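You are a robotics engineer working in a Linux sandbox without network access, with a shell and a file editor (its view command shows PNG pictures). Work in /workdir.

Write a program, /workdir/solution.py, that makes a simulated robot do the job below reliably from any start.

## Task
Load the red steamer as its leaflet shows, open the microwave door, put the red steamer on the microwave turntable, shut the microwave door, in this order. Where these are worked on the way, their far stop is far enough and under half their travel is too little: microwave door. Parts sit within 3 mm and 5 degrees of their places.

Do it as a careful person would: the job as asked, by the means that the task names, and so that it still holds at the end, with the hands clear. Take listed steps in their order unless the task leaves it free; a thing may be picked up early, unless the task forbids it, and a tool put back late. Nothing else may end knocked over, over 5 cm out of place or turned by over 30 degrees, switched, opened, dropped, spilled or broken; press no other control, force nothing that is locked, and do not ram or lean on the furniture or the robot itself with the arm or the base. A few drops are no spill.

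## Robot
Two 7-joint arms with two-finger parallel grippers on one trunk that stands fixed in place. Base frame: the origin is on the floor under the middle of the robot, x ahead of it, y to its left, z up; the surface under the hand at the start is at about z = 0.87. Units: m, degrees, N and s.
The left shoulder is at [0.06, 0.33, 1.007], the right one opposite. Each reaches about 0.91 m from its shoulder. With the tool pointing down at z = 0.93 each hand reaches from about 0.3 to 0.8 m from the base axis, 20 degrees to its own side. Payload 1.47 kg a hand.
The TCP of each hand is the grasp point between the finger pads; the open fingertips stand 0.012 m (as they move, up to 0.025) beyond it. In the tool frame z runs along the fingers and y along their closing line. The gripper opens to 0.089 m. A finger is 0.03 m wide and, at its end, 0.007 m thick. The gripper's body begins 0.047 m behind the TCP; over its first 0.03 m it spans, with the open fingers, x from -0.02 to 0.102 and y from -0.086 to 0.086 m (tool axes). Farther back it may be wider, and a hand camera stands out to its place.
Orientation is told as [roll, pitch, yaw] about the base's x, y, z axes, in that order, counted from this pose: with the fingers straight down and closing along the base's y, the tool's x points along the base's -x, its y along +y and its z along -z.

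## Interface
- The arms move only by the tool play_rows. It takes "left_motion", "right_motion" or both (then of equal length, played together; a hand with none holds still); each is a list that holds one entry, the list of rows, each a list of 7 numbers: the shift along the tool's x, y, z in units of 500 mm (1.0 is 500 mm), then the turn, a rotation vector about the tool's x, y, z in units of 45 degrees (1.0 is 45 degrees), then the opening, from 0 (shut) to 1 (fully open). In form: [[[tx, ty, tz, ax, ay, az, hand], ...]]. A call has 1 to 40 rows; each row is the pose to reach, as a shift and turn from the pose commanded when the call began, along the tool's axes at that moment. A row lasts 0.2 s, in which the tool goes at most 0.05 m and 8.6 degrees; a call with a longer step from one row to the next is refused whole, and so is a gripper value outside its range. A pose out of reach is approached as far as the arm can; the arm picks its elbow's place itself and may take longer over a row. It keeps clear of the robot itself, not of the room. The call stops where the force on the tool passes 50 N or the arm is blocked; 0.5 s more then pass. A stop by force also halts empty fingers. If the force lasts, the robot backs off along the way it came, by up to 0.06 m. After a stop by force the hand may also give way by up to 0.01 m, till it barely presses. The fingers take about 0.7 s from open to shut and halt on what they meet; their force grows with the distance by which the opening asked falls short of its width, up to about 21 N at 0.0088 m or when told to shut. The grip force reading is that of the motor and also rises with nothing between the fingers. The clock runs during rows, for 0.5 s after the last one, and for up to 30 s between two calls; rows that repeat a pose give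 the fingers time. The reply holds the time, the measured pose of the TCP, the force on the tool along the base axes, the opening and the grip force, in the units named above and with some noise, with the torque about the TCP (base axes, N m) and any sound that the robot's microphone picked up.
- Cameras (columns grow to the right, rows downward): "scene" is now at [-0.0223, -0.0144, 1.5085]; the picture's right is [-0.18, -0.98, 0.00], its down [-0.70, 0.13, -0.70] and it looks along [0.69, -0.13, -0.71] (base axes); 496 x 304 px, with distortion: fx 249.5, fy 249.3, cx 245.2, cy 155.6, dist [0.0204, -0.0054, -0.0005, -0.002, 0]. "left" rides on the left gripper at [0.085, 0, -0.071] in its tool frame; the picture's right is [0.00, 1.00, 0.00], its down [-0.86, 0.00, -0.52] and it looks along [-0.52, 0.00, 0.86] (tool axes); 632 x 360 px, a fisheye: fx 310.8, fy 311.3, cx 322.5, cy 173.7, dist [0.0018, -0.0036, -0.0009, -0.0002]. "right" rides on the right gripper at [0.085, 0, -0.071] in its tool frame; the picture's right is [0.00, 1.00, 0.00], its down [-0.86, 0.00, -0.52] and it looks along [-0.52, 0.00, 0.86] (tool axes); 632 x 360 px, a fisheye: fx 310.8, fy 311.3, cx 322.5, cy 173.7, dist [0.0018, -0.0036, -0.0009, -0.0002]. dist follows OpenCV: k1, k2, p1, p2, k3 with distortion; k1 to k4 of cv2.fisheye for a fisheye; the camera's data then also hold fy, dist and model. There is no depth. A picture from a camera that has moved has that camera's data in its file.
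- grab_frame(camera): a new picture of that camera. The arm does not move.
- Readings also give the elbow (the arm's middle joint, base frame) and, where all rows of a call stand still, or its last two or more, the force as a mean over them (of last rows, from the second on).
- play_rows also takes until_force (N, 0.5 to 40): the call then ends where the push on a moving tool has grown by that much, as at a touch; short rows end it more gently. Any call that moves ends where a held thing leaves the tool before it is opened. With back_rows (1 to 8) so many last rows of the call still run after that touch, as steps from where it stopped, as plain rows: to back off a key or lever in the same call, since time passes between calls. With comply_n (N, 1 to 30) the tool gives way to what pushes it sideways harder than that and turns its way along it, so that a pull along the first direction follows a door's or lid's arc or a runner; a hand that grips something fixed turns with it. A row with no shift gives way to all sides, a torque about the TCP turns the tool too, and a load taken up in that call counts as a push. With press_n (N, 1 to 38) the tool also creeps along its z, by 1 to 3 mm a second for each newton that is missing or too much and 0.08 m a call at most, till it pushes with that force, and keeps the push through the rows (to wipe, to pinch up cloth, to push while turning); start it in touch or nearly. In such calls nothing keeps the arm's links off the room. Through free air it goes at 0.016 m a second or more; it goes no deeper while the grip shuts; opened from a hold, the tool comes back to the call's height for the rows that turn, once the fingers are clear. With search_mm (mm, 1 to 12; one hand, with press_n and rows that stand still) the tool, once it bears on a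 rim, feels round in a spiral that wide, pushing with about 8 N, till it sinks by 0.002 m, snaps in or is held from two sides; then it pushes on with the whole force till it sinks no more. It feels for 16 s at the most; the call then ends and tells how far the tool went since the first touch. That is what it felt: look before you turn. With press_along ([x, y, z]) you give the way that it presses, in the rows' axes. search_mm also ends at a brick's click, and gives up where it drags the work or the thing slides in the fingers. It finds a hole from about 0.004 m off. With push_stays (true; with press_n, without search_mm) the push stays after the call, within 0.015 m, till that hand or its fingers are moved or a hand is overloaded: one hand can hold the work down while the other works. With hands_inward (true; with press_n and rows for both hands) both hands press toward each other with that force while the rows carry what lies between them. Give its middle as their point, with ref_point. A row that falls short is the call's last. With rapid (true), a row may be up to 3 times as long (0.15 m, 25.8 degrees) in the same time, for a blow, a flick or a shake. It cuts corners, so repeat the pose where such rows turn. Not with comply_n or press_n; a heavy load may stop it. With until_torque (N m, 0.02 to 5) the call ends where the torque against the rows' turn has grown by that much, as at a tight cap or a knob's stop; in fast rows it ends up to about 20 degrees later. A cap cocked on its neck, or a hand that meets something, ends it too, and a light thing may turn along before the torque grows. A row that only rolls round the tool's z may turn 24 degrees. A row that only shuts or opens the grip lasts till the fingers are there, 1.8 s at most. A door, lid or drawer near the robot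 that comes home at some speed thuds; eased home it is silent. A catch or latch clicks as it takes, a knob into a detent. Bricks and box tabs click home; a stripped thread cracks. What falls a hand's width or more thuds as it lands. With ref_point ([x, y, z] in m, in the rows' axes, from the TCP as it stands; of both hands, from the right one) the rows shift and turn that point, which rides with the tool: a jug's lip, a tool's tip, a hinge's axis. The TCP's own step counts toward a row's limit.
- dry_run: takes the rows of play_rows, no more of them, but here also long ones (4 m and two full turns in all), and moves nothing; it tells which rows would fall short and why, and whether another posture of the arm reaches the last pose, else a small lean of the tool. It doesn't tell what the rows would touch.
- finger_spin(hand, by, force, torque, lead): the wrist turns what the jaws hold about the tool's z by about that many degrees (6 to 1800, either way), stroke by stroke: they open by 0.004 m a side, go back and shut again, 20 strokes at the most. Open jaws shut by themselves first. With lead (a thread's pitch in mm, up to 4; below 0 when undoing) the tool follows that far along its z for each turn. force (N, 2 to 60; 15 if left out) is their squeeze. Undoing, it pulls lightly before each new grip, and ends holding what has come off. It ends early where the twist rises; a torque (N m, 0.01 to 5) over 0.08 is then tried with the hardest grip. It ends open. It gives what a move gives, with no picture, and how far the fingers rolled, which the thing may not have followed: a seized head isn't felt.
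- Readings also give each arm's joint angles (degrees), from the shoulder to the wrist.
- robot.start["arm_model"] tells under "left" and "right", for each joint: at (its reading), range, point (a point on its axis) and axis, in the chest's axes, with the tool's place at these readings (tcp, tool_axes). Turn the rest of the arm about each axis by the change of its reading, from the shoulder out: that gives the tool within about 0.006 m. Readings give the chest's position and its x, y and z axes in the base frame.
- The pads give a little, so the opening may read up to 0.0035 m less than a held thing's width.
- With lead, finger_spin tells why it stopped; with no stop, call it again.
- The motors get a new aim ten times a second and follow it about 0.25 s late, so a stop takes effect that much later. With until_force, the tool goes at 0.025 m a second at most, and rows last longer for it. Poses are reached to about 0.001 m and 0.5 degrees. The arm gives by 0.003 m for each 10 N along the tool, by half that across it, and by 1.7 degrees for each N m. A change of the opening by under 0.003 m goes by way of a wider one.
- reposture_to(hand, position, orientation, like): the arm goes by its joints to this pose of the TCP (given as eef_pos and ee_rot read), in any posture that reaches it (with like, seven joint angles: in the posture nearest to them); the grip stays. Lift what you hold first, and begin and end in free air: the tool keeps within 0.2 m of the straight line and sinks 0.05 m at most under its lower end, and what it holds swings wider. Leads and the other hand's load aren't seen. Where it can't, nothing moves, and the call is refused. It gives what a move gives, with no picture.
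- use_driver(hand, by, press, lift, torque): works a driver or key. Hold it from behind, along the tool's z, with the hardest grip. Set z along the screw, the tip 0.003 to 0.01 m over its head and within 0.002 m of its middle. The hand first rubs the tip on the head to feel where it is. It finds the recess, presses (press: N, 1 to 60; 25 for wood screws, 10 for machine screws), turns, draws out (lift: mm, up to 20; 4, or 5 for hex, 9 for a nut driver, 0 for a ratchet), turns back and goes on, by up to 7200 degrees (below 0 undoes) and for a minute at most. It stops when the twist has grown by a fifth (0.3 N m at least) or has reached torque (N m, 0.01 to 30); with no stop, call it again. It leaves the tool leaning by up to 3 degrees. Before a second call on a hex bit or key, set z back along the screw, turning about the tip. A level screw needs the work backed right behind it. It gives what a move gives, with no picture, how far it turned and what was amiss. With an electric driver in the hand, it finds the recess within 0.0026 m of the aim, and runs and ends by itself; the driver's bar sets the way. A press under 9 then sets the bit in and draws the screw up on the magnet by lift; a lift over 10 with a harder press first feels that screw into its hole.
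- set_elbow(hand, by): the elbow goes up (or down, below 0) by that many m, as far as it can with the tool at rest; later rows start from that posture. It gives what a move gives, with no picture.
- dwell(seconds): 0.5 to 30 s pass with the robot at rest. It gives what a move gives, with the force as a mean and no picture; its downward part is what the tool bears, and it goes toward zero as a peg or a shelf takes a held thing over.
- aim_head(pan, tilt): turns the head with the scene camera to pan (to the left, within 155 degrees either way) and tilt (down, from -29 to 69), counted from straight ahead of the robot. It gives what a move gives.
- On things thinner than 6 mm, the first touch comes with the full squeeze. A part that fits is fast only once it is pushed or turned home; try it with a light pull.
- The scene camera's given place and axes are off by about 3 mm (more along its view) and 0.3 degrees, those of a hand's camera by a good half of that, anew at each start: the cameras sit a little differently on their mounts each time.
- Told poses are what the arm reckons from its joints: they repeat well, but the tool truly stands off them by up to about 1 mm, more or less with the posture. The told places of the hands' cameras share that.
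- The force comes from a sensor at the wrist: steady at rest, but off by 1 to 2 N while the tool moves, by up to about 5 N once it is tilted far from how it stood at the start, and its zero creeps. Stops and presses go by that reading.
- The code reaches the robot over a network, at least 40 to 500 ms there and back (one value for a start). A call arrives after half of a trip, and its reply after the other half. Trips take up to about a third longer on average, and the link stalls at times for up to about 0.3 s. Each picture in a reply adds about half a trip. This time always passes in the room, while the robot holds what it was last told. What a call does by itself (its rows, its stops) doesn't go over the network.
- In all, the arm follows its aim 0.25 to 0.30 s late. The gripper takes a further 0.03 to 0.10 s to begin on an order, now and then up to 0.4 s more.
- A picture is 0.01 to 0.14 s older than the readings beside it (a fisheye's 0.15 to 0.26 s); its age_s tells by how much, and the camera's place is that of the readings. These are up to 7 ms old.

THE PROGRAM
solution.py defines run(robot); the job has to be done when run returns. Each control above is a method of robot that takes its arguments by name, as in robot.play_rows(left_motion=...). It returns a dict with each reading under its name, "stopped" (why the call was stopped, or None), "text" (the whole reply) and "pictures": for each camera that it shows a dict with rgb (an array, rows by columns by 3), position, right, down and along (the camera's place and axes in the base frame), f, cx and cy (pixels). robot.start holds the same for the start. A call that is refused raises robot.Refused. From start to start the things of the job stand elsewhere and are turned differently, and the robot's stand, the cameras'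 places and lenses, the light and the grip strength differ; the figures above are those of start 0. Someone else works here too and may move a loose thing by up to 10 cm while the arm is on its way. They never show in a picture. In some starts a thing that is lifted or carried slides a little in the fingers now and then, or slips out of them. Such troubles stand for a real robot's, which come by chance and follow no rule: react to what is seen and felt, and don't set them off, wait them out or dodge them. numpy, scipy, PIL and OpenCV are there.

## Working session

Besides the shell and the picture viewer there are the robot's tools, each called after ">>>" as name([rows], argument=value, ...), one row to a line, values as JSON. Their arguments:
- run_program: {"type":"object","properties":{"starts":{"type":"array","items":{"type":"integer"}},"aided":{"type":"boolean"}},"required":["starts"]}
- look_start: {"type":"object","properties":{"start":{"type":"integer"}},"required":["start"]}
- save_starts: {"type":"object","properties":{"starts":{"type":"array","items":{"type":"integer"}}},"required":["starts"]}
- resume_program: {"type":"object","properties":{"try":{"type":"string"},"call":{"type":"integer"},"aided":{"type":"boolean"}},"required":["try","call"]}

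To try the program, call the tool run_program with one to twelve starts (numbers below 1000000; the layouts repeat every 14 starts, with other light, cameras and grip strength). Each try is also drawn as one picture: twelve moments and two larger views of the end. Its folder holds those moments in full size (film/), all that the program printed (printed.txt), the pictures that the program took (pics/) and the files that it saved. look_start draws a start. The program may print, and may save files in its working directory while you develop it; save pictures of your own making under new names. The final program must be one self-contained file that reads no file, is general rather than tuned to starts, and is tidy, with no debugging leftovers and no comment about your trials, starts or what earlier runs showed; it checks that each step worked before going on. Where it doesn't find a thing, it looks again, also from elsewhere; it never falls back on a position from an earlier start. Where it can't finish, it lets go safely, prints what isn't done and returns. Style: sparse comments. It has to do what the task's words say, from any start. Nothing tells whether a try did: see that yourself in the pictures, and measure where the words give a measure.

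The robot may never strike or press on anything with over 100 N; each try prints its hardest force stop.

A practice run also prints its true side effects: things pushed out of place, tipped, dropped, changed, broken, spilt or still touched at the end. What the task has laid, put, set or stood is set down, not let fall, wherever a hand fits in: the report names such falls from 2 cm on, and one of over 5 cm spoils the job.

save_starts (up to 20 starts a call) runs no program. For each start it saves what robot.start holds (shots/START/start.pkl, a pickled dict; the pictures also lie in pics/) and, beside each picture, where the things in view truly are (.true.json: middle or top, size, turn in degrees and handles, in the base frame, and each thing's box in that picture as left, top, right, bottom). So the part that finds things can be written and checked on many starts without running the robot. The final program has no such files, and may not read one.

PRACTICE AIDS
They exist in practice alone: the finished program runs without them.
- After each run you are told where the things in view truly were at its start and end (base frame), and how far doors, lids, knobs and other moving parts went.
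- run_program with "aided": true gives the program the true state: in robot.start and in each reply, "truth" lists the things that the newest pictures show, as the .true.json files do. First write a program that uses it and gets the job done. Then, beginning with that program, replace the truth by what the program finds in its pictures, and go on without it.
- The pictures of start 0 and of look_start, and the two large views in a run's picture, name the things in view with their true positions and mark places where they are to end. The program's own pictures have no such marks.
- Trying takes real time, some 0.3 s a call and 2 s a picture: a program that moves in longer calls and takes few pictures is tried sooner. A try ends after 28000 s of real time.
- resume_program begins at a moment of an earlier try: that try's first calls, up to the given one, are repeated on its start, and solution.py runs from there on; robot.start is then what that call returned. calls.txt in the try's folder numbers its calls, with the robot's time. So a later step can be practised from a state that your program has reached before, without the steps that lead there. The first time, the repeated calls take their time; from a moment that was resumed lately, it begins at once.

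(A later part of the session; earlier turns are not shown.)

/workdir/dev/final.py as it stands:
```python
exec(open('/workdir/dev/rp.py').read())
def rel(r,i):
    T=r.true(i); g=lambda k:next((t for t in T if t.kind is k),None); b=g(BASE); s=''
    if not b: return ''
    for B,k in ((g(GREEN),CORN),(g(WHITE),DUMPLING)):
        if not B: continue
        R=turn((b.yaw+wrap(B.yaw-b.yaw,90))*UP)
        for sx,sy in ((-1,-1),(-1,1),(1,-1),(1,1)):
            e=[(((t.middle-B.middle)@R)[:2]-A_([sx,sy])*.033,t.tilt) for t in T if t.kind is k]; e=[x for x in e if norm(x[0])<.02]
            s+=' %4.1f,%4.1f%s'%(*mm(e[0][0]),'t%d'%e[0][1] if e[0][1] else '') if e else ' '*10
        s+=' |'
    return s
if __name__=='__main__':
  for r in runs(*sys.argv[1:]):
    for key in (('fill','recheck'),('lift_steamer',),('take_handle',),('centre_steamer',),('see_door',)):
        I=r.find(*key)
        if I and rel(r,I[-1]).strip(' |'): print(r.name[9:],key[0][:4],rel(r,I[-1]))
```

>>> run_program(starts=[167,168,169,170,171,172,173,175,177,178,179,180], aided=true)

```text
start 167: the program ran to its end; ended at 1196 s after 589 calls; force stops 0; side effects: none; picture: runs/044_start167/film.png
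truly, at the start (base frame, m): red steamer middle [0.315, -0.273, 0.885], turned -75.0 degrees; green steamer basket middle [0.323, -0.488, 0.899], turned -93.0 degrees; corn piece middle [0.714, -0.168, 0.886], turned -38.0 degrees; corn piece middle [0.595, -0.183, 0.89], turned -39.0 degrees; corn piece middle [0.615, -0.256, 0.89], turned -90.0 degrees; corn piece middle [0.615, -0.317, 0.89], turned -90.0 degrees; white steamer basket middle [0.313, -0.658, 0.899], turned -93.0 degrees; dumpling middle [0.509, -0.186, 0.889], turned 114.0 degrees; dumpling middle [0.738, -0.369, 0.885], turned 132.0 degrees; dumpling middle [0.765, -0.241, 0.885], turned 123.0 degrees; dumpling middle [0.555, -0.317, 0.889], turned -90.0 degrees; red steamer lid middle [0.302, -0.828, 0.888], turned -93.0 degrees; white vent plug middle [0.527, -0.256, 0.887], turned -101.0 degrees; microwave door middle [0.638, 0.254, 1.039], turned to 0.0 degrees (shut 0.0, open 100.0); microwave turntable top [0.792, 0.257, 0.948], turned -90.0 degrees; power level key middle [0.615, 0.02, 1.096], slid to -0.0 (shut 0.0, open 0.001)
truly, at the end (base frame, m): red steamer middle [0.769, 0.247, 0.963], turned -66.0 degrees; green steamer basket middle [0.79, 0.256, 0.997], turned 24.0 degrees; white steamer basket middle [0.79, 0.256, 1.041], turned 114.0 degrees; red steamer lid middle [0.79, 0.257, 1.074], turned 114.0 degrees; white vent plug middle [0.79, 0.257, 1.089], turned 18.0 degrees; microwave door middle [0.638, 0.254, 1.039], turned to 0.0 degrees (shut 0.0, open 100.0); long steamer tray middle [0.313, -0.658, 0.876], turned -93.0 degrees; mug middle [0.545, -0.58, 0.917], turned 160.0 degrees; mug middle [0.53, -0.44, 0.917], turned -125.0 degrees; cereal bowl middle [0.565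, -0.75, 0.904], turned -90.0 degrees
truly, parts that move: microwave door turns from 0 (shut) to 100 (open) degrees: 0 at the start, 0 to 99.5 on the way, 0 at the end; power level key slides from 0 (shut) to 1 (open) mm: -0 at the start, -0 to -0 on the way, -0 at the end; reheat key slides from 0 (shut) to 1 (open) mm: -0 at the start, -0 to -0 on the way, -0 at the end; hot drink key slides from 0 (shut) to 1 (open) mm: -0 at the start, -0 to -0 on the way, -0 at the end; one key slides from 0 (shut) to 1 (open) mm: -0 at the start, -0 to -0 on the way, -0 at the end; nine key slides from 0 (shut) to 1 (open) mm: -0 at the start, -0 to -0 on the way, -0 at the end; steam veg key slides from 0 (shut) to 1 (open) mm: -0 at the start, -0 to -0 on the way, -0 at the end; oats key slides from 0 (shut) to 1 (open) mm: -0 at the start, -0 to -0 on the way, -0 at the end
Done.

start 168: the program ran to its end; ended at 1184 s after 639 calls; force stops 0; side effects: none; picture: runs/044_start168/film.png
truly, at the start (base frame, m): red steamer middle [0.321, -0.358, 0.885], turned 101.0 degrees; green steamer basket middle [0.296, -0.562, 0.899], turned -87.0 degrees; corn piece middle [0.527, -0.173, 0.886], turned 15.0 degrees; corn piece middle [0.74, -0.422, 0.886], turned 59.0 degrees; corn piece middle [0.615, -0.356, 0.89], turned -90.0 degrees; corn piece middle [0.593, -0.422, 0.89], turned 123.0 degrees; white steamer basket middle [0.313, -0.725, 0.899], turned -180.0 degrees; dumpling middle [0.623, -0.231, 0.889], turned 147.0 degrees; dumpling middle [0.514, -0.25, 0.889], turned -25.0 degrees; dumpling middle [0.555, -0.356, 0.889], turned -90.0 degrees; dumpling middle [0.527, -0.414, 0.889], turned -109.0 degrees; red steamer lid middle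 [0.314, -0.902, 0.888], turned -87.0 degrees; white vent plug middle [0.501, -0.311, 0.887], turned 140.0 degrees; microwave door middle [0.638, 0.154, 1.039], turned to 0.0 degrees (shut 0.0, open 100.0); microwave turntable top [0.792, 0.157, 0.948], turned -90.0 degrees; power level key middle [0.615, -0.08, 1.096], slid to -0.0 (shut 0.0, open 0.001)
truly, at the end (base frame, m): red steamer middle [0.771, 0.148, 0.963], turned -68.0 degrees; green steamer basket middle [0.791, 0.155, 0.997], turned 112.0 degrees; corn piece middle [0.748, 0.172, 0.998], turned -172.0 degrees; corn piece middle [0.808, 0.197, 0.998], turned 141.0 degrees; corn piece middle [0.772, 0.112, 0.998], turned -23.0 degrees; corn piece middle [0.833, 0.136, 0.998], turned -95.0 degrees; white steamer basket middle [0.791, 0.155, 1.041], turned 22.0 degrees; dumpling middle [0.808, 0.196, 1.041], turned -162.0 degrees; dumpling middle [0.772, 0.111, 1.041], turned 27.0 degrees; dumpling middle [0.747, 0.172, 1.041], turned 66.0 degrees; dumpling middle [0.833, 0.135, 1.041], turned 3.0 degrees; white vent plug middle [0.791, 0.154, 1.089], turned -107.0 degrees; microwave door middle [0.638, 0.154, 1.039], turned to 0.0 degrees (shut 0.0, open 100.0); microwave turntable top [0.792, 0.157, 0.948], turned -90.0 degrees; long steamer tray middle [0.305, -0.732, 0.876], turned -87.0 degrees; mug middle [0.53, -0.54, 0.917], turned -125.0 degrees
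truly, parts that move: microwave door turns from 0 (shut) to 100 (open) degrees: 0 at the start, 0 to 99.4 on the way, 0 at the end; power level key slides from 0 (shut) to 1 (open) mm: -0 at the start, -0 to -0 on the way, -0 at the end; reheat key slides from 0 (shut) to 1 (open) mm: -0 at the start, -0 to -0 on the way, -0 at the end; hot drink key slides from 0 (shut) to 1 (open) mm: -0 at the start, -0 to -0 on the way, -0 at the end; one key slides from 0 (shut) to 1 (open) mm: -0 at the start, -0 to -0 on the way, -0 at the end; eight key slides from 0 (shut) to 1 (open) mm: -0 at the start, -0 to -0 on the way, -0 at the end; oats key slides from 0 (shut) to 1 (open) mm: -0 at the start, -0 to -0 on the way, -0 at the end; steam veg key slides from 0 (shut) to 1 (open) mm: -0 at the start, -0 to -0 on the way, -0 at the end
Done.

start 169: the program ran to its end; ended at 894 s after 507 calls; force stops 0; side effects: none; picture: runs/044_start169/film.png
truly, at the start (base frame, m): red steamer middle [0.343, -0.339, 0.885], turned -88.0 degrees; green steamer basket middle [0.347, -0.526, 0.899], turned -92.0 degrees; corn piece middle [0.489, -0.245, 0.89], turned 23.0 degrees; corn piece middle [0.625, -0.258, 0.89], turned -32.0 degrees; corn piece middle [0.624, -0.381, 0.89], turned -40.0 degrees; corn piece middle [0.668, -0.476, 0.886], turned -90.0 degrees; white steamer basket middle [0.342, -0.696, 0.899], turned -92.0 degrees; dumpling middle [0.555, -0.234, 0.889], turned -90.0 degrees; dumpling middle [0.555, -0.295, 0.889], turned -90.0 degrees; dumpling middle [0.734, -0.308, 0.885], turned -170.0 degrees; dumpling middle [0.555, -0.417, 0.889], turned -90.0 degrees; red steamer lid middle [0.337, -0.866, 0.888], turned -92.0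 degrees; white vent plug middle [0.485, -0.314, 0.887], turned 17.0 degrees; microwave door middle [0.638, 0.154, 1.039], turned to 0.0 degrees (shut 0.0, open 100.0); power level key middle [0.615, -0.08, 1.096], slid to -0.0 (shut 0.0, open 0.001); one key middle [0.615, -0.066, 1.076], slid to -0.0 (shut 0.0, open 0.001)
truly, at the end (base frame, m): red steamer middle [0.774, 0.147, 0.963], turned -66.0 degrees; green steamer basket middle [0.794, 0.157, 0.997], turned 23.0 degrees; corn piece middle [0.778, 0.115, 0.998], turned 77.0 degrees; corn piece middle [0.837, 0.141, 0.998], turned 119.0 degrees; corn piece middle [0.751, 0.175, 0.998], turned 128.0 degrees; white steamer basket middle [0.794, 0.158, 1.041], turned 113.0 degrees; dumpling middle [0.812, 0.202, 1.041], turned -37.0 degrees; dumpling middle [0.752, 0.175, 1.041], turned 54.0 degrees; dumpling middle [0.838, 0.141, 1.041], turned 23.0 degrees; red steamer lid middle [0.795, 0.158, 1.074], turned 113.0 degrees; white vent plug middle [0.795, 0.158, 1.089], turned 130.0 degrees; microwave door middle [0.638, 0.154, 1.039], turned to 0.0 degrees (shut 0.0, open 100.0); long steamer tray middle [0.342, -0.696, 0.876], turned -92.0 degrees; mug middle [0.53, -0.54, 0.917], turned -125.0 degrees; mug middle [0.545, -0.68, 0.917], turned 160.0 degrees
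truly, parts that move: microwave door turns from 0 (shut) to 100 (open) degrees: 0 at the start, 0 to 99.7 on the way, 0 at the end; power level key slides from 0 (shut) to 1 (open) mm: -0 at the start, -0 to -0 on the way, -0 at the end; one key slides from 0 (shut) to 1 (open) mm: -0 at the start, -0 to -0 on the way, -0 at the end; reheat key slides from 0 (shut) to 1 (open) mm: -0 at the start, -0 to -0 on the way, -0 at the end; hot drink key slides from 0 (shut) to 1 (open) mm: -0 at the start, -0 to -0 on the way, -0 at the end; four key slides from 0 (shut) to 1 (open) mm: -0 at the start, -0 to -0 on the way, -0 at the end; eight key slides from 0 (shut) to 1 (open) mm: -0 at the start, -0 to -0 on the way, -0 at the end; seven key slides from 0 (shut) to 1 (open) mm: -0 at the start, -0 to -0 on the way, -0 at the end
Done.

start 170: the program ran to its end; ended at 959 s after 503 calls; force stops 0; side effects: none; picture: runs/044_start170/film.png
truly, at the start (base frame, m): red steamer middle [0.347, -0.366, 0.885], turned -93.0 degrees; green steamer basket middle [0.368, -0.577, 0.899], turned 89.0 degrees; corn piece middle [0.737, -0.47, 0.886], turned -96.0 degrees; corn piece middle [0.748, -0.238, 0.886], turned -134.0 degrees; corn piece middle [0.615, -0.356, 0.89], turned -90.0 degrees; corn piece middle [0.615, -0.417, 0.89], turned -90.0 degrees; white steamer basket middle [0.347, -0.731, 0.899], turned -91.0 degrees; dumpling middle [0.527, -0.239, 0.889], turned 55.0 degrees; dumpling middle [0.739, -0.321, 0.885], turned -131.0 degrees; dumpling middle [0.555, -0.356, 0.889], turned -90.0 degrees; dumpling middle [0.555, -0.417, 0.889], turned -90.0 degrees; red steamer lid middle [0.345, -0.901, 0.888], turned -91.0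 degrees; white vent plug middle [0.489, -0.177, 0.883], turned 132.0 degrees; microwave door middle [0.638, 0.154, 1.039], turned to 0.0 degrees (shut 0.0, open 100.0); power level key middle [0.615, -0.08, 1.096], slid to -0.0 (shut 0.0, open 0.001); one key middle [0.615, -0.066, 1.076], slid to -0.0 (shut 0.0, open 0.001)
truly, at the end (base frame, m): red steamer middle [0.774, 0.148, 0.963], turned -68.0 degrees; green steamer basket middle [0.794, 0.156, 0.997], turned -158.0 degrees; corn piece middle [0.752, 0.175, 0.998], turned 76.0 degrees; corn piece middle [0.811, 0.199, 0.998], turned -82.0 degrees; corn piece middle [0.775, 0.113, 0.998], turned -18.0 degrees; corn piece middle [0.836, 0.138, 0.998], turned 126.0 degrees; white steamer basket middle [0.794, 0.156, 1.041], turned 112.0 degrees; dumpling middle [0.811, 0.198, 1.041], turned 106.0 degrees; dumpling middle [0.752, 0.175, 1.041], turned 82.0 degrees; dumpling middle [0.838, 0.138, 1.041], turned 22.0 degrees; red steamer lid middle [0.795, 0.157, 1.074], turned 112.0 degrees; white vent plug middle [0.795, 0.157, 1.089], turned -116.0 degrees; microwave door middle [0.638, 0.154, 1.039], turned to 0.0 degrees (shut 0.0, open 100.0); long steamer tray middle [0.347, -0.731, 0.876], turned -91.0 degrees; mug middle [0.53, -0.54, 0.917], turned -125.0 degrees; mug middle [0.545, -0.68, 0.917], turned 160.0 degrees
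truly, parts that move: microwave door turns from 0 (shut) to 100 (open) degrees: 0 at the start, 0 to 99.4 on the way, 0 at the end; power level key slides from 0 (shut) to 1 (open) mm: -0 at the start, -0 to -0 on the way, -0 at the end; one key slides from 0 (shut) to 1 (open) mm: -0 at the start, -0 to -0 on the way, -0 at the end; reheat key slides from 0 (shut) to 1 (open) mm: -0 at the start, -0 to -0 on the way, -0 at the end; hot drink key slides from 0 (shut) to 1 (open) mm: -0 at the start, -0 to -0 on the way, -0 at the end; four key slides from 0 (shut) to 1 (open) mm: -0 at the start, -0 to -0 on the way, -0 at the end; eight key slides from 0 (shut) to 1 (open) mm: -0 at the start, -0 to -0 on the way, -0 at the end; seven key slides from 0 (shut) to 1 (open) mm: -0 at the start, -0 to -0 on the way, -0 at the end
Done.

start 171: the program ran to its end; ended at 1130 s after 584 calls; force stops 0; side effects: none; picture: runs/044_start171/film.png
truly, at the start (base frame, m): red steamer middle [0.298, -0.242, 0.885], turned -90.0 degrees; green steamer basket middle [0.314, -0.483, 0.899], turned -90.0 degrees; corn piece middle [0.611, -0.127, 0.89], turned -94.0 degrees; corn piece middle [0.607, -0.187, 0.89], turned -94.0 degrees; corn piece middle [0.543, -0.209, 0.89], turned -110.0 degrees; corn piece middle [0.702, -0.366, 0.886], turned -165.0 degrees; white steamer basket middle [0.315, -0.653, 0.899], turned -90.0 degrees; dumpling middle [0.551, -0.123, 0.889], turned -94.0 degrees; dumpling middle [0.726, -0.266, 0.885], turned -170.0 degrees; dumpling middle [0.701, -0.167, 0.885], turned 106.0 degrees; dumpling middle [0.601, -0.297, 0.889], turned -41.0 degrees; red steamer lid middle [0.316, -0.823, 0.888], turned -90.0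 degrees; white vent plug middle [0.476, -0.112, 0.887], turned 168.0 degrees; microwave door middle [0.638, 0.254, 1.039], turned to 0.0 degrees (shut 0.0, open 100.0); reheat key middle [0.614, -0.017, 1.094], slid to -0.0 (shut 0.0, open 0.001); power level key middle [0.615, 0.02, 1.096], slid to -0.0 (shut 0.0, open 0.001)
truly, at the end (base frame, m): red steamer middle [0.77, 0.247, 0.963], turned -67.0 degrees; green steamer basket middle [0.791, 0.257, 0.997], turned 23.0 degrees; white steamer basket middle [0.792, 0.256, 1.041], turned 113.0 degrees; red steamer lid middle [0.793, 0.256, 1.074], turned 113.0 degrees; white vent plug middle [0.793, 0.256, 1.089], turned -79.0 degrees; microwave door middle [0.638, 0.254, 1.039], turned to 0.0 degrees (shut 0.0, open 100.0); long steamer tray middle [0.315, -0.653, 0.876], turned -90.0 degrees; mug middle [0.545, -0.58, 0.917], turned 160.0 degrees; mug middle [0.53, -0.44, 0.917], turned -125.0 degrees; cereal bowl middle [0.565, -0.75, 0.904], turned -90.0 degrees
truly, parts that move: microwave door turns from 0 (shut) to 100 (open) degrees: 0 at the start, 0 to 99.5 on the way, 0 at the end; reheat key slides from 0 (shut) to 1 (open) mm: -0 at the start, -0 to -0 on the way, -0 at the end; power level key slides from 0 (shut) to 1 (open) mm: -0 at the start, -0 to -0 on the way, -0 at the end; hot drink key slides from 0 (shut) to 1 (open) mm: -0 at the start, -0 to -0 on the way, -0 at the end; one key slides from 0 (shut) to 1 (open) mm: -0 at the start, -0 to -0 on the way, -0 at the end; four key slides from 0 (shut) to 1 (open) mm: -0 at the start, -0 to -0 on the way, -0 at the end; nine key slides from 0 (shut) to 1 (open) mm: -0 at the start, -0 to -0 on the way, -0 at the end; eight key slides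 from 0 (shut) to 1 (open) mm: -0 at the start, -0 to -0 on the way, -0 at the end
Done.

start 172: the program ran to its end; ended at 1005 s after 530 calls; force stops 0; side effects: none; picture: runs/044_start172/film.png
truly, at the start (base frame, m): red steamer middle [0.297, -0.345, 0.885], turned -88.0 degrees; green steamer basket middle [0.299, -0.535, 0.899], turned -89.0 degrees; corn piece middle [0.724, -0.371, 0.886], turned -103.0 degrees; corn piece middle [0.613, -0.294, 0.89], turned -90.0 degrees; corn piece middle [0.738, -0.226, 0.886], turned 54.0 degrees; corn piece middle [0.493, -0.43, 0.89], turned 78.0 degrees; white steamer basket middle [0.302, -0.705, 0.899], turned -89.0 degrees; dumpling middle [0.553, -0.233, 0.889], turned -90.0 degrees; dumpling middle [0.553, -0.294, 0.889], turned -90.0 degrees; dumpling middle [0.737, -0.459, 0.885], turned 115.0 degrees; dumpling middle [0.553, -0.416, 0.889], turned -90.0 degrees; red steamer lid middle [0.304, -0.875, 0.888], turned -89.0 degrees; white vent plug middle [0.536, -0.341, 0.887], turned -90.0 degrees; microwave door middle [0.638, 0.154, 1.039], turned to 0.0 degrees (shut 0.0, open 100.0); power level key middle [0.615, -0.08, 1.096], slid to -0.0 (shut 0.0, open 0.001); one key middle [0.615, -0.066, 1.076], slid to -0.0 (shut 0.0, open 0.001)
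truly, at the end (base frame, m): red steamer middle [0.772, 0.15, 0.963], turned -68.0 degrees; green steamer basket middle [0.792, 0.158, 0.997], turned 112.0 degrees; corn piece middle [0.81, 0.201, 0.998], turned -37.0 degrees; corn piece middle [0.75, 0.176, 0.998], turned 67.0 degrees; corn piece middle [0.773, 0.114, 0.999], turned -75.0 degrees; corn piece middle [0.835, 0.139, 0.998], turned 115.0 degrees; white steamer basket middle [0.791, 0.158, 1.041], turned 112.0 degrees; dumpling middle [0.809, 0.2, 1.041], turned -38.0 degrees; dumpling middle [0.749, 0.175, 1.041], turned 22.0 degrees; dumpling middle [0.772, 0.115, 1.041], turned 16.0 degrees; dumpling middle [0.834, 0.139, 1.041], turned 21.0 degrees; red steamer lid middle [0.792, 0.158, 1.074], turned 112.0 degrees; white vent plug middle [0.792, 0.158, 1.089], turned 22.0 degrees; microwave door middle [0.638, 0.154, 1.039], turned to 0.0 degrees (shut 0.0, open 100.0); long steamer tray middle [0.302, -0.705, 0.876], turned -89.0 degrees; mug middle [0.53, -0.54, 0.917], turned -125.0 degrees
truly, parts that move: microwave door turns from 0 (shut) to 100 (open) degrees: 0 at the start, 0 to 99.2 on the way, 0 at the end; power level key slides from 0 (shut) to 1 (open) mm: -0 at the start, -0 to -0 on the way, -0 at the end; one key slides from 0 (shut) to 1 (open) mm: -0 at the start, -0 to -0 on the way, -0 at the end; reheat key slides from 0 (shut) to 1 (open) mm: -0 at the start, -0 to -0 on the way, -0 at the end; hot drink key slides from 0 (shut) to 1 (open) mm: -0 at the start, -0 to -0 on the way, -0 at the end; four key slides from 0 (shut) to 1 (open) mm: -0 at the start, -0 to -0 on the way, -0 at the end; eight key slides from 0 (shut) to 1 (open) mm: -0 at the start, -0 to -0 on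 the way, -0 at the end; seven key slides from 0 (shut) to 1 (open) mm: -0 at the start, -0 to -0 on the way, -0 at the end
Done.

start 173: the program ran to its end; ended at 1059 s after 505 calls; force stops 0; side effects: none; picture: runs/044_start173/film.png
truly, at the start (base frame, m): red steamer middle [0.327, -0.304, 0.885], turned -93.0 degrees; green steamer basket middle [0.304, -0.481, 0.899], turned -91.0 degrees; corn piece middle [0.487, -0.293, 0.89], turned 25.0 degrees; corn piece middle [0.635, -0.141, 0.89], turned 150.0 degrees; corn piece middle [0.753, -0.215, 0.886], turned -157.0 degrees; corn piece middle [0.634, -0.321, 0.89], turned 17.0 degrees; white steamer basket middle [0.301, -0.651, 0.899], turned -91.0 degrees; dumpling middle [0.555, -0.134, 0.889], turned -90.0 degrees; dumpling middle [0.555, -0.195, 0.889], turned -90.0 degrees; dumpling middle [0.623, -0.228, 0.889], turned 165.0 degrees; dumpling middle [0.737, -0.301, 0.885], turned 14.0 degrees; red steamer lid middle [0.298, -0.821, 0.888], turned -91.0 degrees; white vent plug middle [0.474, -0.193, 0.887], turned 27.0 degrees; microwave door middle [0.638, 0.254, 1.039], turned to 0.0 degrees (shut 0.0, open 100.0); microwave turntable top [0.792, 0.257, 0.948], turned -90.0 degrees; power level key middle [0.615, 0.02, 1.096], slid to -0.0 (shut 0.0, open 0.001)
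truly, at the end (base frame, m): red steamer middle [0.771, 0.249, 0.963], turned -66.0 degrees; green steamer basket middle [0.791, 0.258, 0.997], turned 24.0 degrees; white steamer basket middle [0.791, 0.258, 1.041], turned 114.0 degrees; red steamer lid middle [0.79, 0.258, 1.074], turned 114.0 degrees; white vent plug middle [0.79, 0.258, 1.089], turned 157.0 degrees; microwave door middle [0.638, 0.254, 1.039], turned to 0.0 degrees (shut 0.0, open 100.0); long steamer tray middle [0.301, -0.651, 0.876], turned -91.0 degrees; mug middle [0.545, -0.58, 0.917], turned 160.0 degrees; mug middle [0.53, -0.44, 0.917], turned -125.0 degrees; cereal bowl middle [0.565, -0.75, 0.904], turned -90.0 degrees
truly, parts that move: microwave door turns from 0 (shut) to 100 (open) degrees: 0 at the start, 0 to 99.2 on the way, 0 at the end; power level key slides from 0 (shut) to 1 (open) mm: -0 at the start, -0 to -0 on the way, -0 at the end; reheat key slides from 0 (shut) to 1 (open) mm: -0 at the start, -0 to -0 on the way, -0 at the end; hot drink key slides from 0 (shut) to 1 (open) mm: -0 at the start, -0 to -0 on the way, -0 at the end; one key slides from 0 (shut) to 1 (open) mm: -0 at the start, -0 to -0 on the way, -0 at the end; nine key slides from 0 (shut) to 1 (open) mm: -0 at the start, -0 to -0 on the way, -0 at the end; steam veg key slides from 0 (shut) to 1 (open) mm: -0 at the start, -0 to -0 on the way, -0 at the end; oats key slides from 0 (shut) to 1 (open) mm: -0 at the start, -0 to -0 on the way, -0 at the end
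Done.

start 175: the program ran to its end; ended at 1131 s after 600 calls; force stops 0; side effects: none; picture: runs/044_start175/film.png
truly, at the start (base frame, m): red steamer middle [0.355, -0.241, 0.885], turned -91.0 degrees; green steamer basket middle [0.363, -0.424, 0.899], turned -89.0 degrees; corn piece middle [0.732, -0.201, 0.886], turned 77.0 degrees; corn piece middle [0.681, -0.125, 0.89], turned -165.0 degrees; corn piece middle [0.792, -0.087, 0.886], turned -46.0 degrees; corn piece middle [0.742, -0.33, 0.886], turned -175.0 degrees; white steamer basket middle [0.367, -0.594, 0.899], turned -89.0 degrees; dumpling middle [0.56, -0.103, 0.889], turned 66.0 degrees; dumpling middle [0.751, -0.269, 0.885], turned 106.0 degrees; dumpling middle [0.571, -0.192, 0.889], turned 50.0 degrees; dumpling middle [0.605, -0.267, 0.889], turned -90.0 degrees; red steamer lid middle [0.371, -0.764, 0.888], turned -89.0 degrees; white vent plug middle [0.5, -0.266, 0.883], turned 63.0 degrees; microwave door middle [0.688, 0.304, 1.039], turned to 0.0 degrees (shut 0.0, open 100.0); power level key middle [0.665, 0.07, 1.096], slid to -0.0 (shut 0.0, open 0.001); one key middle [0.665, 0.084, 1.076], slid to -0.0 (shut 0.0, open 0.001)
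truly, at the end (base frame, m): red steamer middle [0.822, 0.297, 0.963], turned -66.0 degrees; green steamer basket middle [0.842, 0.307, 0.997], turned 24.0 degrees; white steamer basket middle [0.842, 0.306, 1.041], turned 114.0 degrees; red steamer lid middle [0.843, 0.306, 1.074], turned 114.0 degrees; white vent plug middle [0.843, 0.306, 1.089], turned -168.0 degrees; microwave door middle [0.688, 0.304, 1.039], turned to 0.0 degrees (shut 0.0, open 100.0); microwave turntable top [0.842, 0.307, 0.948], turned -90.0 degrees; long steamer tray middle [0.367, -0.594, 0.876], turned -89.0 degrees; mug middle [0.595, -0.53, 0.917], turned 160.0 degrees; cereal bowl middle [0.615, -0.7, 0.904], turned -90.0 degrees; mug middle [0.58, -0.39, 0.917], turned -125.0 degrees
truly, parts that move: microwave door turns from 0 (shut) to 100 (open) degrees: 0 at the start, 0 to 99.6 on the way, 0 at the end; power level key slides from 0 (shut) to 1 (open) mm: -0 at the start, -0 to -0 on the way, -0 at the end; one key slides from 0 (shut) to 1 (open) mm: -0 at the start, -0 to -0 on the way, -0 at the end; reheat key slides from 0 (shut) to 1 (open) mm: -0 at the start, -0 to -0 on the way, -0 at the end; hot drink key slides from 0 (shut) to 1 (open) mm: -0 at the start, -0 to -0 on the way, -0 at the end; four key slides from 0 (shut) to 1 (open) mm: -0 at the start, -0 to -0 on the way, -0 at the end; nine key slides from 0 (shut) to 1 (open) mm: -0 at the start, -0 to -0 on the way, -0 at the end; eight key slides from 0 (shut) to 1 (open) mm: -0 at the start, -0 to -0 on the way, -0 at the end
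Done.

start 177: the program ran to its end; ended at 1032 s after 571 calls; force stops 0; side effects: none; picture: runs/044_start177/film.png
truly, at the start (base frame, m): red steamer middle [0.343, -0.473, 0.885], turned -93.0 degrees; green steamer basket middle [0.318, -0.698, 0.899], turned -90.0 degrees; corn piece middle [0.717, -0.415, 0.886], turned 164.0 degrees; corn piece middle [0.615, -0.447, 0.89], turned 141.0 degrees; corn piece middle [0.745, -0.545, 0.886], turned 56.0 degrees; corn piece middle [0.615, -0.517, 0.89], turned -90.0 degrees; white steamer basket middle [0.317, -0.868, 0.899], turned -90.0 degrees; dumpling middle [0.751, -0.318, 0.885], turned 41.0 degrees; dumpling middle [0.555, -0.395, 0.889], turned -90.0 degrees; dumpling middle [0.555, -0.456, 0.889], turned -90.0 degrees; dumpling middle [0.555, -0.517, 0.889], turned -90.0 degrees; red steamer lid middle [0.316, -1.038, 0.888], turned -90.0 degrees; white vent plug middle [0.546, -0.332, 0.887], turned -169.0 degrees; microwave door middle [0.638, 0.054, 1.039], turned to 0.0 degrees (shut 0.0, open 100.0); power level key middle [0.615, -0.18, 1.096], slid to -0.0 (shut 0.0, open 0.001); four key middle [0.615, -0.166, 1.056], slid to -0.0 (shut 0.0, open 0.001)
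truly, at the end (base frame, m): red steamer middle [0.769, 0.044, 0.963], turned -67.0 degrees; green steamer basket middle [0.789, 0.053, 0.997], turned 113.0 degrees; corn piece middle [0.807, 0.095, 0.998], turned -128.0 degrees; corn piece middle [0.747, 0.07, 0.998], turned -54.0 degrees; corn piece middle [0.773, 0.008, 0.998], turned -41.0 degrees; corn piece middle [0.834, 0.035, 0.999], turned -112.0 degrees; white steamer basket middle [0.79, 0.052, 1.041], turned 113.0 degrees; dumpling middle [0.749, 0.069, 1.041], turned 69.0 degrees; dumpling middle [0.809, 0.094, 1.041], turned 9.0 degrees; dumpling middle [0.775, 0.008, 1.041], turned -67.0 degrees; white vent plug middle [0.791, 0.052, 1.089], turned -71.0 degrees; microwave door middle [0.638, 0.054, 1.039], turned to 0.0 degrees (shut 0.0, open 100.0); mug middle [0.53, -0.64, 0.917], turned -125.0 degrees; mug middle [0.545, -0.78, 0.917], turned 160.0 degrees; long steamer tray middle [0.317, -0.868, 0.876], turned -90.0 degrees; lunch tray middle [0.56, -0.425, 0.876], turned -90.0 degrees
truly, parts that move: microwave door turns from 0 (shut) to 100 (open) degrees: 0 at the start, 0 to 99.5 on the way, 0 at the end; power level key slides from 0 (shut) to 1 (open) mm: -0 at the start, -0 to -0 on the way, -0 at the end; four key slides from 0 (shut) to 1 (open) mm: -0 at the start, -0 to -0 on the way, -0 at the end; reheat key slides from 0 (shut) to 1 (open) mm: -0 at the start, -0 to -0 on the way, -0 at the end; soup key slides from 0 (shut) to 1 (open) mm: -0 at the start, -0 to -0 on the way, -0 at the end; hot drink key slides from 0 (shut) to 1 (open) mm: -0 at the start, -0 to -0 on the way, -0 at the end; ready meal key slides from 0 (shut) to 1 (open) mm: -0 at the start, -0 to -0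 on the way, -0 at the end; oats key slides from 0 (shut) to 1 (open) mm: -0 at the start, -0 to -0 on the way, -0 at the end
Done.

start 178: the program ran to its end; ended at 1089 s after 609 calls; force stops 0; side effects: none; picture: runs/044_start178/film.png
truly, at the start (base frame, m): red steamer middle [0.355, -0.295, 0.885], turned -3.0 degrees; green steamer basket middle [0.391, -0.502, 0.899], turned -92.0 degrees; corn piece middle [0.559, -0.124, 0.886], turned 126.0 degrees; corn piece middle [0.767, -0.254, 0.886], turned -126.0 degrees; corn piece middle [0.544, -0.368, 0.89], turned 156.0 degrees; corn piece middle [0.665, -0.367, 0.89], turned -90.0 degrees; white steamer basket middle [0.386, -0.672, 0.899], turned -92.0 degrees; dumpling middle [0.605, -0.184, 0.889], turned -90.0 degrees; dumpling middle [0.605, -0.245, 0.889], turned -90.0 degrees; dumpling middle [0.605, -0.306, 0.889], turned -90.0 degrees; dumpling middle [0.605, -0.367, 0.889], turned -90.0 degrees; red steamer lid middle [0.381, -0.842, 0.888], turned -92.0 degrees; white vent plug middle [0.535, -0.206, 0.887], turned -29.0 degrees; microwave door middle [0.688, 0.204, 1.039], turned to 0.0 degrees (shut 0.0, open 100.0); power level key middle [0.665, -0.03, 1.096], slid to -0.0 (shut 0.0, open 0.001); one key middle [0.665, -0.016, 1.076], slid to -0.0 (shut 0.0, open 0.001)
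truly, at the end (base frame, m): red steamer middle [0.823, 0.201, 0.963], turned -67.0 degrees; green steamer basket middle [0.842, 0.21, 0.997], turned 23.0 degrees; corn piece middle [0.799, 0.227, 0.999], turned -61.0 degrees; corn piece middle [0.885, 0.193, 0.998], turned 74.0 degrees; corn piece middle [0.823, 0.167, 0.998], turned -22.0 degrees; white steamer basket middle [0.841, 0.211, 1.041], turned 113.0 degrees; dumpling middle [0.857, 0.253, 1.041], turned -36.0 degrees; dumpling middle [0.885, 0.193, 1.041], turned 38.0 degrees; dumpling middle [0.797, 0.229, 1.041], turned 37.0 degrees; dumpling middle [0.823, 0.167, 1.041], turned -67.0 degrees; red steamer lid middle [0.841, 0.21, 1.074], turned 113.0 degrees; white vent plug middle [0.841, 0.21, 1.089], turned 84.0 degrees; microwave door middle [0.688, 0.204, 1.039], turned to 0.0 degrees (shut 0.0, open 100.0); long steamer tray middle [0.386, -0.672, 0.876], turned -92.0 degrees; mug middle [0.595, -0.63, 0.917], turned 160.0 degrees; mug middle [0.58, -0.49, 0.917], turned -125.0 degrees
truly, parts that move: microwave door turns from 0 (shut) to 100 (open) degrees: 0 at the start, 0 to 99.5 on the way, 0 at the end; power level key slides from 0 (shut) to 1 (open) mm: -0 at the start, -0 to -0 on the way, -0 at the end; one key slides from 0 (shut) to 1 (open) mm: -0 at the start, -0 to -0 on the way, -0 at the end; reheat key slides from 0 (shut) to 1 (open) mm: -0 at the start, -0 to -0 on the way, -0 at the end; hot drink key slides from 0 (shut) to 1 (open) mm: -0 at the start, -0 to -0 on the way, -0 at the end; four key slides from 0 (shut) to 1 (open) mm: -0 at the start, -0 to -0 on the way, -0 at the end; eight key slides from 0 (shut) to 1 (open) mm: -0 at the start, -0 to -0 on the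 way, -0 at the end; five key slides from 0 (shut) to 1 (open) mm: -0 at the start, -0 to -0 on the way, -0 at the end
Done.

start 179: the program ran to its end; ended at 1027 s after 541 calls; force stops 0; side effects: none; picture: runs/044_start179/film.png
truly, at the start (base frame, m): red steamer middle [0.328, -0.375, 0.885], turned -101.0 degrees; green steamer basket middle [0.311, -0.569, 0.899], turned -86.0 degrees; corn piece middle [0.569, -0.172, 0.886], turned 159.0 degrees; corn piece middle [0.631, -0.22, 0.89], turned 6.0 degrees; corn piece middle [0.756, -0.31, 0.886], turned -92.0 degrees; corn piece middle [0.615, -0.417, 0.89], turned -90.0 degrees; white steamer basket middle [0.323, -0.738, 0.899], turned -86.0 degrees; dumpling middle [0.505, -0.257, 0.889], turned 162.0 degrees; dumpling middle [0.613, -0.306, 0.889], turned -119.0 degrees; dumpling middle [0.513, -0.36, 0.889], turned -30.0 degrees; dumpling middle [0.555, -0.417, 0.889], turned -90.0 degrees; red steamer lid middle [0.334, -0.908, 0.888], turned -86.0 degrees; white vent plug middle [0.723, -0.453, 0.883], turned 70.0 degrees; microwave door middle [0.638, 0.154, 1.039], turned to 0.0 degrees (shut 0.0, open 100.0); power level key middle [0.615, -0.08, 1.096], slid to -0.0 (shut 0.0, open 0.001); two key middle [0.615, -0.08, 1.076], slid to -0.0 (shut 0.0, open 0.001)
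truly, at the end (base frame, m): red steamer middle [0.775, 0.152, 0.963], turned -64.0 degrees; green steamer basket middle [0.794, 0.162, 0.997], turned 116.0 degrees; corn piece middle [0.778, 0.118, 0.998], turned -19.0 degrees; white steamer basket middle [0.794, 0.163, 1.041], turned 116.0 degrees; dumpling middle [0.839, 0.147, 1.041], turned -52.0 degrees; dumpling middle [0.751, 0.178, 1.041], turned 42.0 degrees; dumpling middle [0.809, 0.206, 1.041], turned 41.0 degrees; dumpling middle [0.778, 0.118, 1.041], turned -64.0 degrees; white vent plug middle [0.795, 0.162, 1.089], turned -160.0 degrees; microwave door middle [0.638, 0.154, 1.039], turned to 0.0 degrees (shut 0.0, open 100.0); long steamer tray middle [0.323, -0.738, 0.876], turned -86.0 degrees; mug middle [0.53, -0.54, 0.917], turned -125.0 degrees; mug middle [0.545, -0.68, 0.917], turned 160.0 degrees
truly, parts that move: microwave door turns from 0 (shut) to 100 (open) degrees: 0 at the start, 0 to 100 on the way, 0 at the end; power level key slides from 0 (shut) to 1 (open) mm: -0 at the start, -0 to -0 on the way, -0 at the end; two key slides from 0 (shut) to 1 (open) mm: -0 at the start, -0 to -0 on the way, -0 at the end; reheat key slides from 0 (shut) to 1 (open) mm: -0 at the start, -0 to -0 on the way, -0 at the end; hot drink key slides from 0 (shut) to 1 (open) mm: -0 at the start, -0 to -0 on the way, -0 at the end; four key slides from 0 (shut) to 1 (open) mm: -0 at the start, -0 to -0 on the way, -0 at the end; seven key slides from 0 (shut) to 1 (open) mm: -0 at the start, -0 to -0 on the way, -0 at the end; one key slides from 0 (shut) to 1 (open) mm: -0 at the start, -0 to -0 on the way, -0 at the end
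Done.

start 180: the program ran to its end; ended at 1181 s after 569 calls; force stops 0; side effects: none; picture: runs/044_start180/film.png
truly, at the start (base frame, m): red steamer middle [0.314, -0.352, 0.885], turned -99.0 degrees; green steamer basket middle [0.302, -0.559, 0.899], turned -88.0 degrees; corn piece middle [0.707, -0.322, 0.886], turned -38.0 degrees; corn piece middle [0.615, -0.295, 0.89], turned -90.0 degrees; corn piece middle [0.615, -0.356, 0.89], turned -90.0 degrees; corn piece middle [0.615, -0.417, 0.89], turned -90.0 degrees; white steamer basket middle [0.308, -0.729, 0.899], turned -88.0 degrees; dumpling middle [0.555, -0.234, 0.889], turned -90.0 degrees; dumpling middle [0.722, -0.428, 0.885], turned 91.0 degrees; dumpling middle [0.555, -0.356, 0.889], turned -90.0 degrees; dumpling middle [0.555, -0.417, 0.889], turned -90.0 degrees; red steamer lid middle [0.315, -0.899, 0.888], turned -88.0 degrees; white vent plug middle [0.43, -0.336, 0.883], turned 72.0 degrees; microwave door middle [0.638, 0.154, 1.039], turned to 0.0 degrees (shut 0.0, open 100.0); one key middle [0.615, -0.066, 1.076], slid to -0.0 (shut 0.0, open 0.001); power level key middle [0.615, -0.08, 1.096], slid to -0.0 (shut 0.0, open 0.001)
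truly, at the end (base frame, m): red steamer middle [0.772, 0.148, 0.963], turned -66.0 degrees; green steamer basket middle [0.792, 0.157, 0.997], turned 114.0 degrees; corn piece middle [0.749, 0.175, 0.998], turned 121.0 degrees; corn piece middle [0.81, 0.201, 0.998], turned 9.0 degrees; corn piece middle [0.835, 0.141, 0.998], turned 38.0 degrees; corn piece middle [0.776, 0.114, 0.998], turned -21.0 degrees; white steamer basket middle [0.793, 0.157, 1.041], turned 114.0 degrees; dumpling middle [0.811, 0.2, 1.041], turned -37.0 degrees; dumpling middle [0.777, 0.114, 1.041], turned 175.0 degrees; dumpling middle [0.751, 0.175, 1.041], turned 69.0 degrees; dumpling middle [0.836, 0.14, 1.041], turned 24.0 degrees; white vent plug middle [0.794, 0.156, 1.089], turned 91.0 degrees; microwave door middle [0.638, 0.154, 1.039], turned to 0.0 degrees (shut 0.0, open 100.0); long steamer tray middle [0.308, -0.729, 0.876], turned -88.0 degrees; mug middle [0.53, -0.54, 0.917], turned -125.0 degrees; mug middle [0.545, -0.68, 0.917], turned 160.0 degrees
truly, parts that move: microwave door turns from 0 (shut) to 100 (open) degrees: 0 at the start, 0 to 99.5 on the way, 0 at the end; one key slides from 0 (shut) to 1 (open) mm: -0 at the start, -0 to -0 on the way, -0 at the end; power level key slides from 0 (shut) to 1 (open) mm: -0 at the start, -0 to -0 on the way, -0 at the end; reheat key slides from 0 (shut) to 1 (open) mm: -0 at the start, -0 to -0 on the way, -0 at the end; hot drink key slides from 0 (shut) to 1 (open) mm: -0 at the start, -0 to -0 on the way, -0 at the end; four key slides from 0 (shut) to 1 (open) mm: -0 at the start, -0 to -0 on the way, -0 at the end; eight key slides from 0 (shut) to 1 (open) mm: -0 at the start, -0 to -0 on the way, -0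 at the end; seven key slides from 0 (shut) to 1 (open) mm: -0 at the start, -0 to -0 on the way, -0 at the end
Done.
```

```bash
cd /workdir && export OMP_NUM_THREADS=1 && python3 dev/story.py 044 | sed 's/rePTLo/+/g' | cut -c1-300; python3 dev/final.py 044 | grep -E "fill|see_" | cut -c1-220 | head -60
```

```text
044_start167  |prepare@0 .Secmg |place_base@41 ePTLoe |add_layer@68 ePTLol |fill@95 rePTLTLTLTLTLTLTLTLorePTLTLTLTLTLTLTLTLoreePTLo+r |add_layer@295 ePTLol |fill@323 ++++r |add_layer@443 ePTLol |add_plug@471 rePTL[snap@493]or |open_door@500 .Ud.D.d |carry_in@534 r. |centre_steamer@555 . |shut_door@5
044_start168  |prepare@0 .Secmg |place_base@41 ePTLoe |add_layer@71 ePTLol |fill@105 rePTLTLTLTLTLTLTLorPTLorePreePTLo+rPTLo+r |add_layer@337 ePTLol |fill@371 ++++r |add_layer@486 ePTLol |add_plug@515 rePTL[snap@538]or |open_door@545 .Ud.D.d |carry_in@581 r. |centre_steamer@603 . |shut_door@616 .D[c
044_start169  |prepare@0 .Secmg |place_base@40 ePTLoe |add_layer@67 ePTLol |fill@94 ++++r |add_layer@207 ePTLol |fill@238 ++++r |add_layer@356 ePTLol |add_plug@383 rePTL[snap@404]or |open_door@411 .Ud.D.d |carry_in@449 r. |centre_steamer@471 . |shut_door@484 .D[click@501].d
044_start170  |prepare@0 .Secmg |place_base@39 ePTLoe |add_layer@66 ePTLol |fill@91 ++++r |add_layer@209 ePTLol |fill@237 ++++r |add_layer@352 ePTLol |add_plug@380 rePTL[snap@402]or |open_door@409 .Ud.D.d |carry_in@445 r. |centre_steamer@467 . |shut_door@480 .D[click@497].d
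044_start171  |prepare@0 .Secmg |place_base@41 eePTLoe |add_layer@71 ePTLol |fill@99 +++rePTB+r |add_layer@232 ePTLol |fill@262 rePT[thud@278]Lo+++++r |add_layer@436 ePTLol |add_plug@465 rePTL[snap@487]or |open_door@494 .Ud.D.d |carry_in@529 r. |centre_steamer@550 . |shut_door@563 .D[click@578].d
044_start172  |prepare@0 .Secmg |place_base@42 eePTLoe |add_layer@75 ePTLol |fill@108 ++++r |add_layer@228 ePTLol |fill@262 ++++r |add_layer@378 ePTLol |add_plug@406 rePTL[snap@429]or |open_door@436 .Ud.D.d |carry_in@472 r. |centre_steamer@494 . |shut_door@507 .D[click@524].d
044_start173  |prepare@0 .Secmg |place_base@39 ePTLoe |add_layer@66 ePTLol |fill@94 ++++r |add_layer@211 ePTLol |fill@239 ++++r |add_layer@355 ePTLol |add_plug@384 rePTL[snap@408]or |open_door@415 .Ud.D.d |carry_in@450 r. |centre_steamer@471 . |shut_door@484 .D[click@499].d
044_start175  |prepare@0 .Secmg |place_base@40 eePTLoe |add_layer@72 ePTLol |fill@102 +rePTLTLTLTLTLTLTLTLo++r |add_layer@257 ePT[ the held thing left t@270]BrePTB+l |fill@331 ++++r |add_layer@448 ePTLol |add_plug@477 rePTL[snap@502]or |open_door@509 .Ud.D.d |carry_in@544 r. |centre_steamer@565 . |s
044_start177  |prepare@0 .Secmg |place_base@40 eePTLoe |add_layer@72 ePTLol |fill@103 +rePTB+++r |add_layer@238 ePTLol |fill@270 ++++r |add_layer@385 ePTLolllPTLol |add_plug@446 rePTL[snap@468]or |open_door@475 .Ud.D.d |carry_in@514 r. |centre_steamer@536 . |shut_door@549 .D[click@565].d
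044_start178  |prepare@0 .Secmg |place_base@40 ePTLoe |add_layer@69 ePTLol |fill@100 rePTLTLTLTLTLTLTLTLo++rPTLorePreePTLor |add_layer@299 ePTLol |fill@330 ++++r |add_layer@445 eP+l |add_plug@485 rePTL[snap@508]or |open_door@515 .Ud.D.d |carry_in@552 r. |centre_steamer@573 . |shut_door@586 .D[click@
044_start179  |prepare@0 .Secmg |place_base@40 ePTLoe |add_layer@69 ePTLol |fill@102 rePreePTLo+++r |add_layer@236 ePTLol |fill@270 ++++r |add_layer@386 ePTLol |add_plug@415 rePTL[snap@440]or |open_door@447 .Ud.D.d |carry_in@483 r. |centre_steamer@505 . |shut_door@518 .D[click@535].d
044_start180  |prepare@0 .Secmg |place_base@39 ePTLoe |add_layer@69 ePTLoePTLol |fill@129 +rPTLo+++r |add_layer@269 ePTLol |fill@303 ++++r |add_layer@419 ePTLol |add_plug@446 rePTL[snap@469]or |open_door@476 .Ud.D.d |carry_in@512 r. |centre_steamer@533 . |shut_door@546 .D[click@563].d
167 fill  -0.0, 0.0  0.0,-1.0  1.0, 1.0  0.0, 1.0 |  1.0, 0.0 -0.0,-1.0  0.0,-1.0  1.0,-1.0 |
168 fill  -1.0, 0.0 -1.0,-2.0 -1.0, 0.0 -2.0, 0.0 | -1.6,-1.4 -1.5,-1.4 -1.6,-2.6 -2.4,-1.5 |
168 see_  -0.7, 0.2 -0.5,-1.1 -1.2,-0.3 -1.5,-0.4 | -1.1,-0.7 -1.4,-0.8 -1.6,-1.3 -1.9,-1.4 |
169 fill   1.5, 1.4  0.4, 0.4  0.6, 1.6 -0.6, 0.6 | -0.4, 0.4  0.4,-0.6 -0.4, 0.6  0.4, 0.6 |
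169 see_   1.9, 0.6  0.5, 0.4  0.3, 1.5           |            1.0,-0.9  0.9, 0.2  0.8, 0.5 |
170 fill  -1.0, 0.0  0.0, 0.0 -1.0, 1.0 -1.0, 0.0 | -1.0, 0.0  0.0, 0.0 -0.0, 0.0 -2.0, 0.0 |
170 see_  -0.7, 0.2  1.2, 0.3 -0.8, 0.6 -1.1, 0.5 |            1.2, 0.3  1.1,-0.2 -1.5,-0.4 |
171 fill   0.0, 0.0 -0.0, 0.0 -1.0, 0.0  1.0, 0.0 |  0.0, 0.0 -0.0, 0.0  0.0,-1.0  1.0, 0.0 |
172 fill   0.0, 0.0  1.0,-1.0  1.0,-1.0 -0.0, 0.0 | -1.0, 1.0  0.0,-1.0 -1.0, 0.0 -1.0,-1.0 |
172 see_  -1.1,-0.7  0.8,-0.6 -0.2,-0.7 -0.2, 0.1 | -0.7, 0.2  0.4,-1.5 -0.2,-0.7 -0.6,-0.8 |
173 fill  -0.0,-1.0 -1.0, 1.0 -0.0, 1.0 -1.0, 1.0 |  1.0,-1.0 -1.0, 0.0  0.0, 0.0 -1.0, 0.0 |
175 fill   0.0, 1.0 -0.0, 1.0  0.0,-1.0 -1.0,-1.0 | -1.0, 0.0  2.0, 0.0  1.0,-1.0  2.0,-1.0 |
177 fill   0.0,-1.0  1.0, 0.0  0.0,-1.0  1.0,-2.0 |  0.6,-0.6  0.4,-1.6  0.6,-0.4  0.5,-1.4 |
177 see_   0.7,-2.2  1.0,-0.9  1.4,-1.2 -0.0,-1.4 |  2.0,-1.6  1.9,-1.3            0.9,-1.8 |
178 fill  -0.5, 1.4  0.4,-1.6  0.6, 0.6 -0.6, 0.6 | -1.4,-0.6 -0.6, 0.4  0.6,-0.4 -1.6,-0.4 |
178 see_  -1.3, 0.8  0.1,-0.5 -0.1, 0.5           | -0.8,-0.5 -0.5, 0.8  0.5,-0.8 -1.9,-0.6 |
179 fill  -1.0,-1.0  0.0,-1.0 -0.0, 0.0 -1.0,-1.0 | -1.0,-1.0  0.0,-1.0 -0.0,-1.0 -0.0, 0.0 |
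179 see_  -0.7, 0.5                               | -1.1,-0.4  0.9,-0.7  0.4,-1.1 -0.7,-0.9 |
180 fill   0.6, 0.4 -0.6, 1.4 -0.4, 1.6 -0.6, 0.6 |  1.6,-0.6  1.4,-0.5  0.6, 0.6  0.4,-0.4 |
180 see_   0.9, 0.2  1.0, 0.9 -0.2, 0.9  1.3,-0.1 |  0.9, 0.2  2.0, 0.5 -0.6,-0.0  0.9,-1.0 |
```

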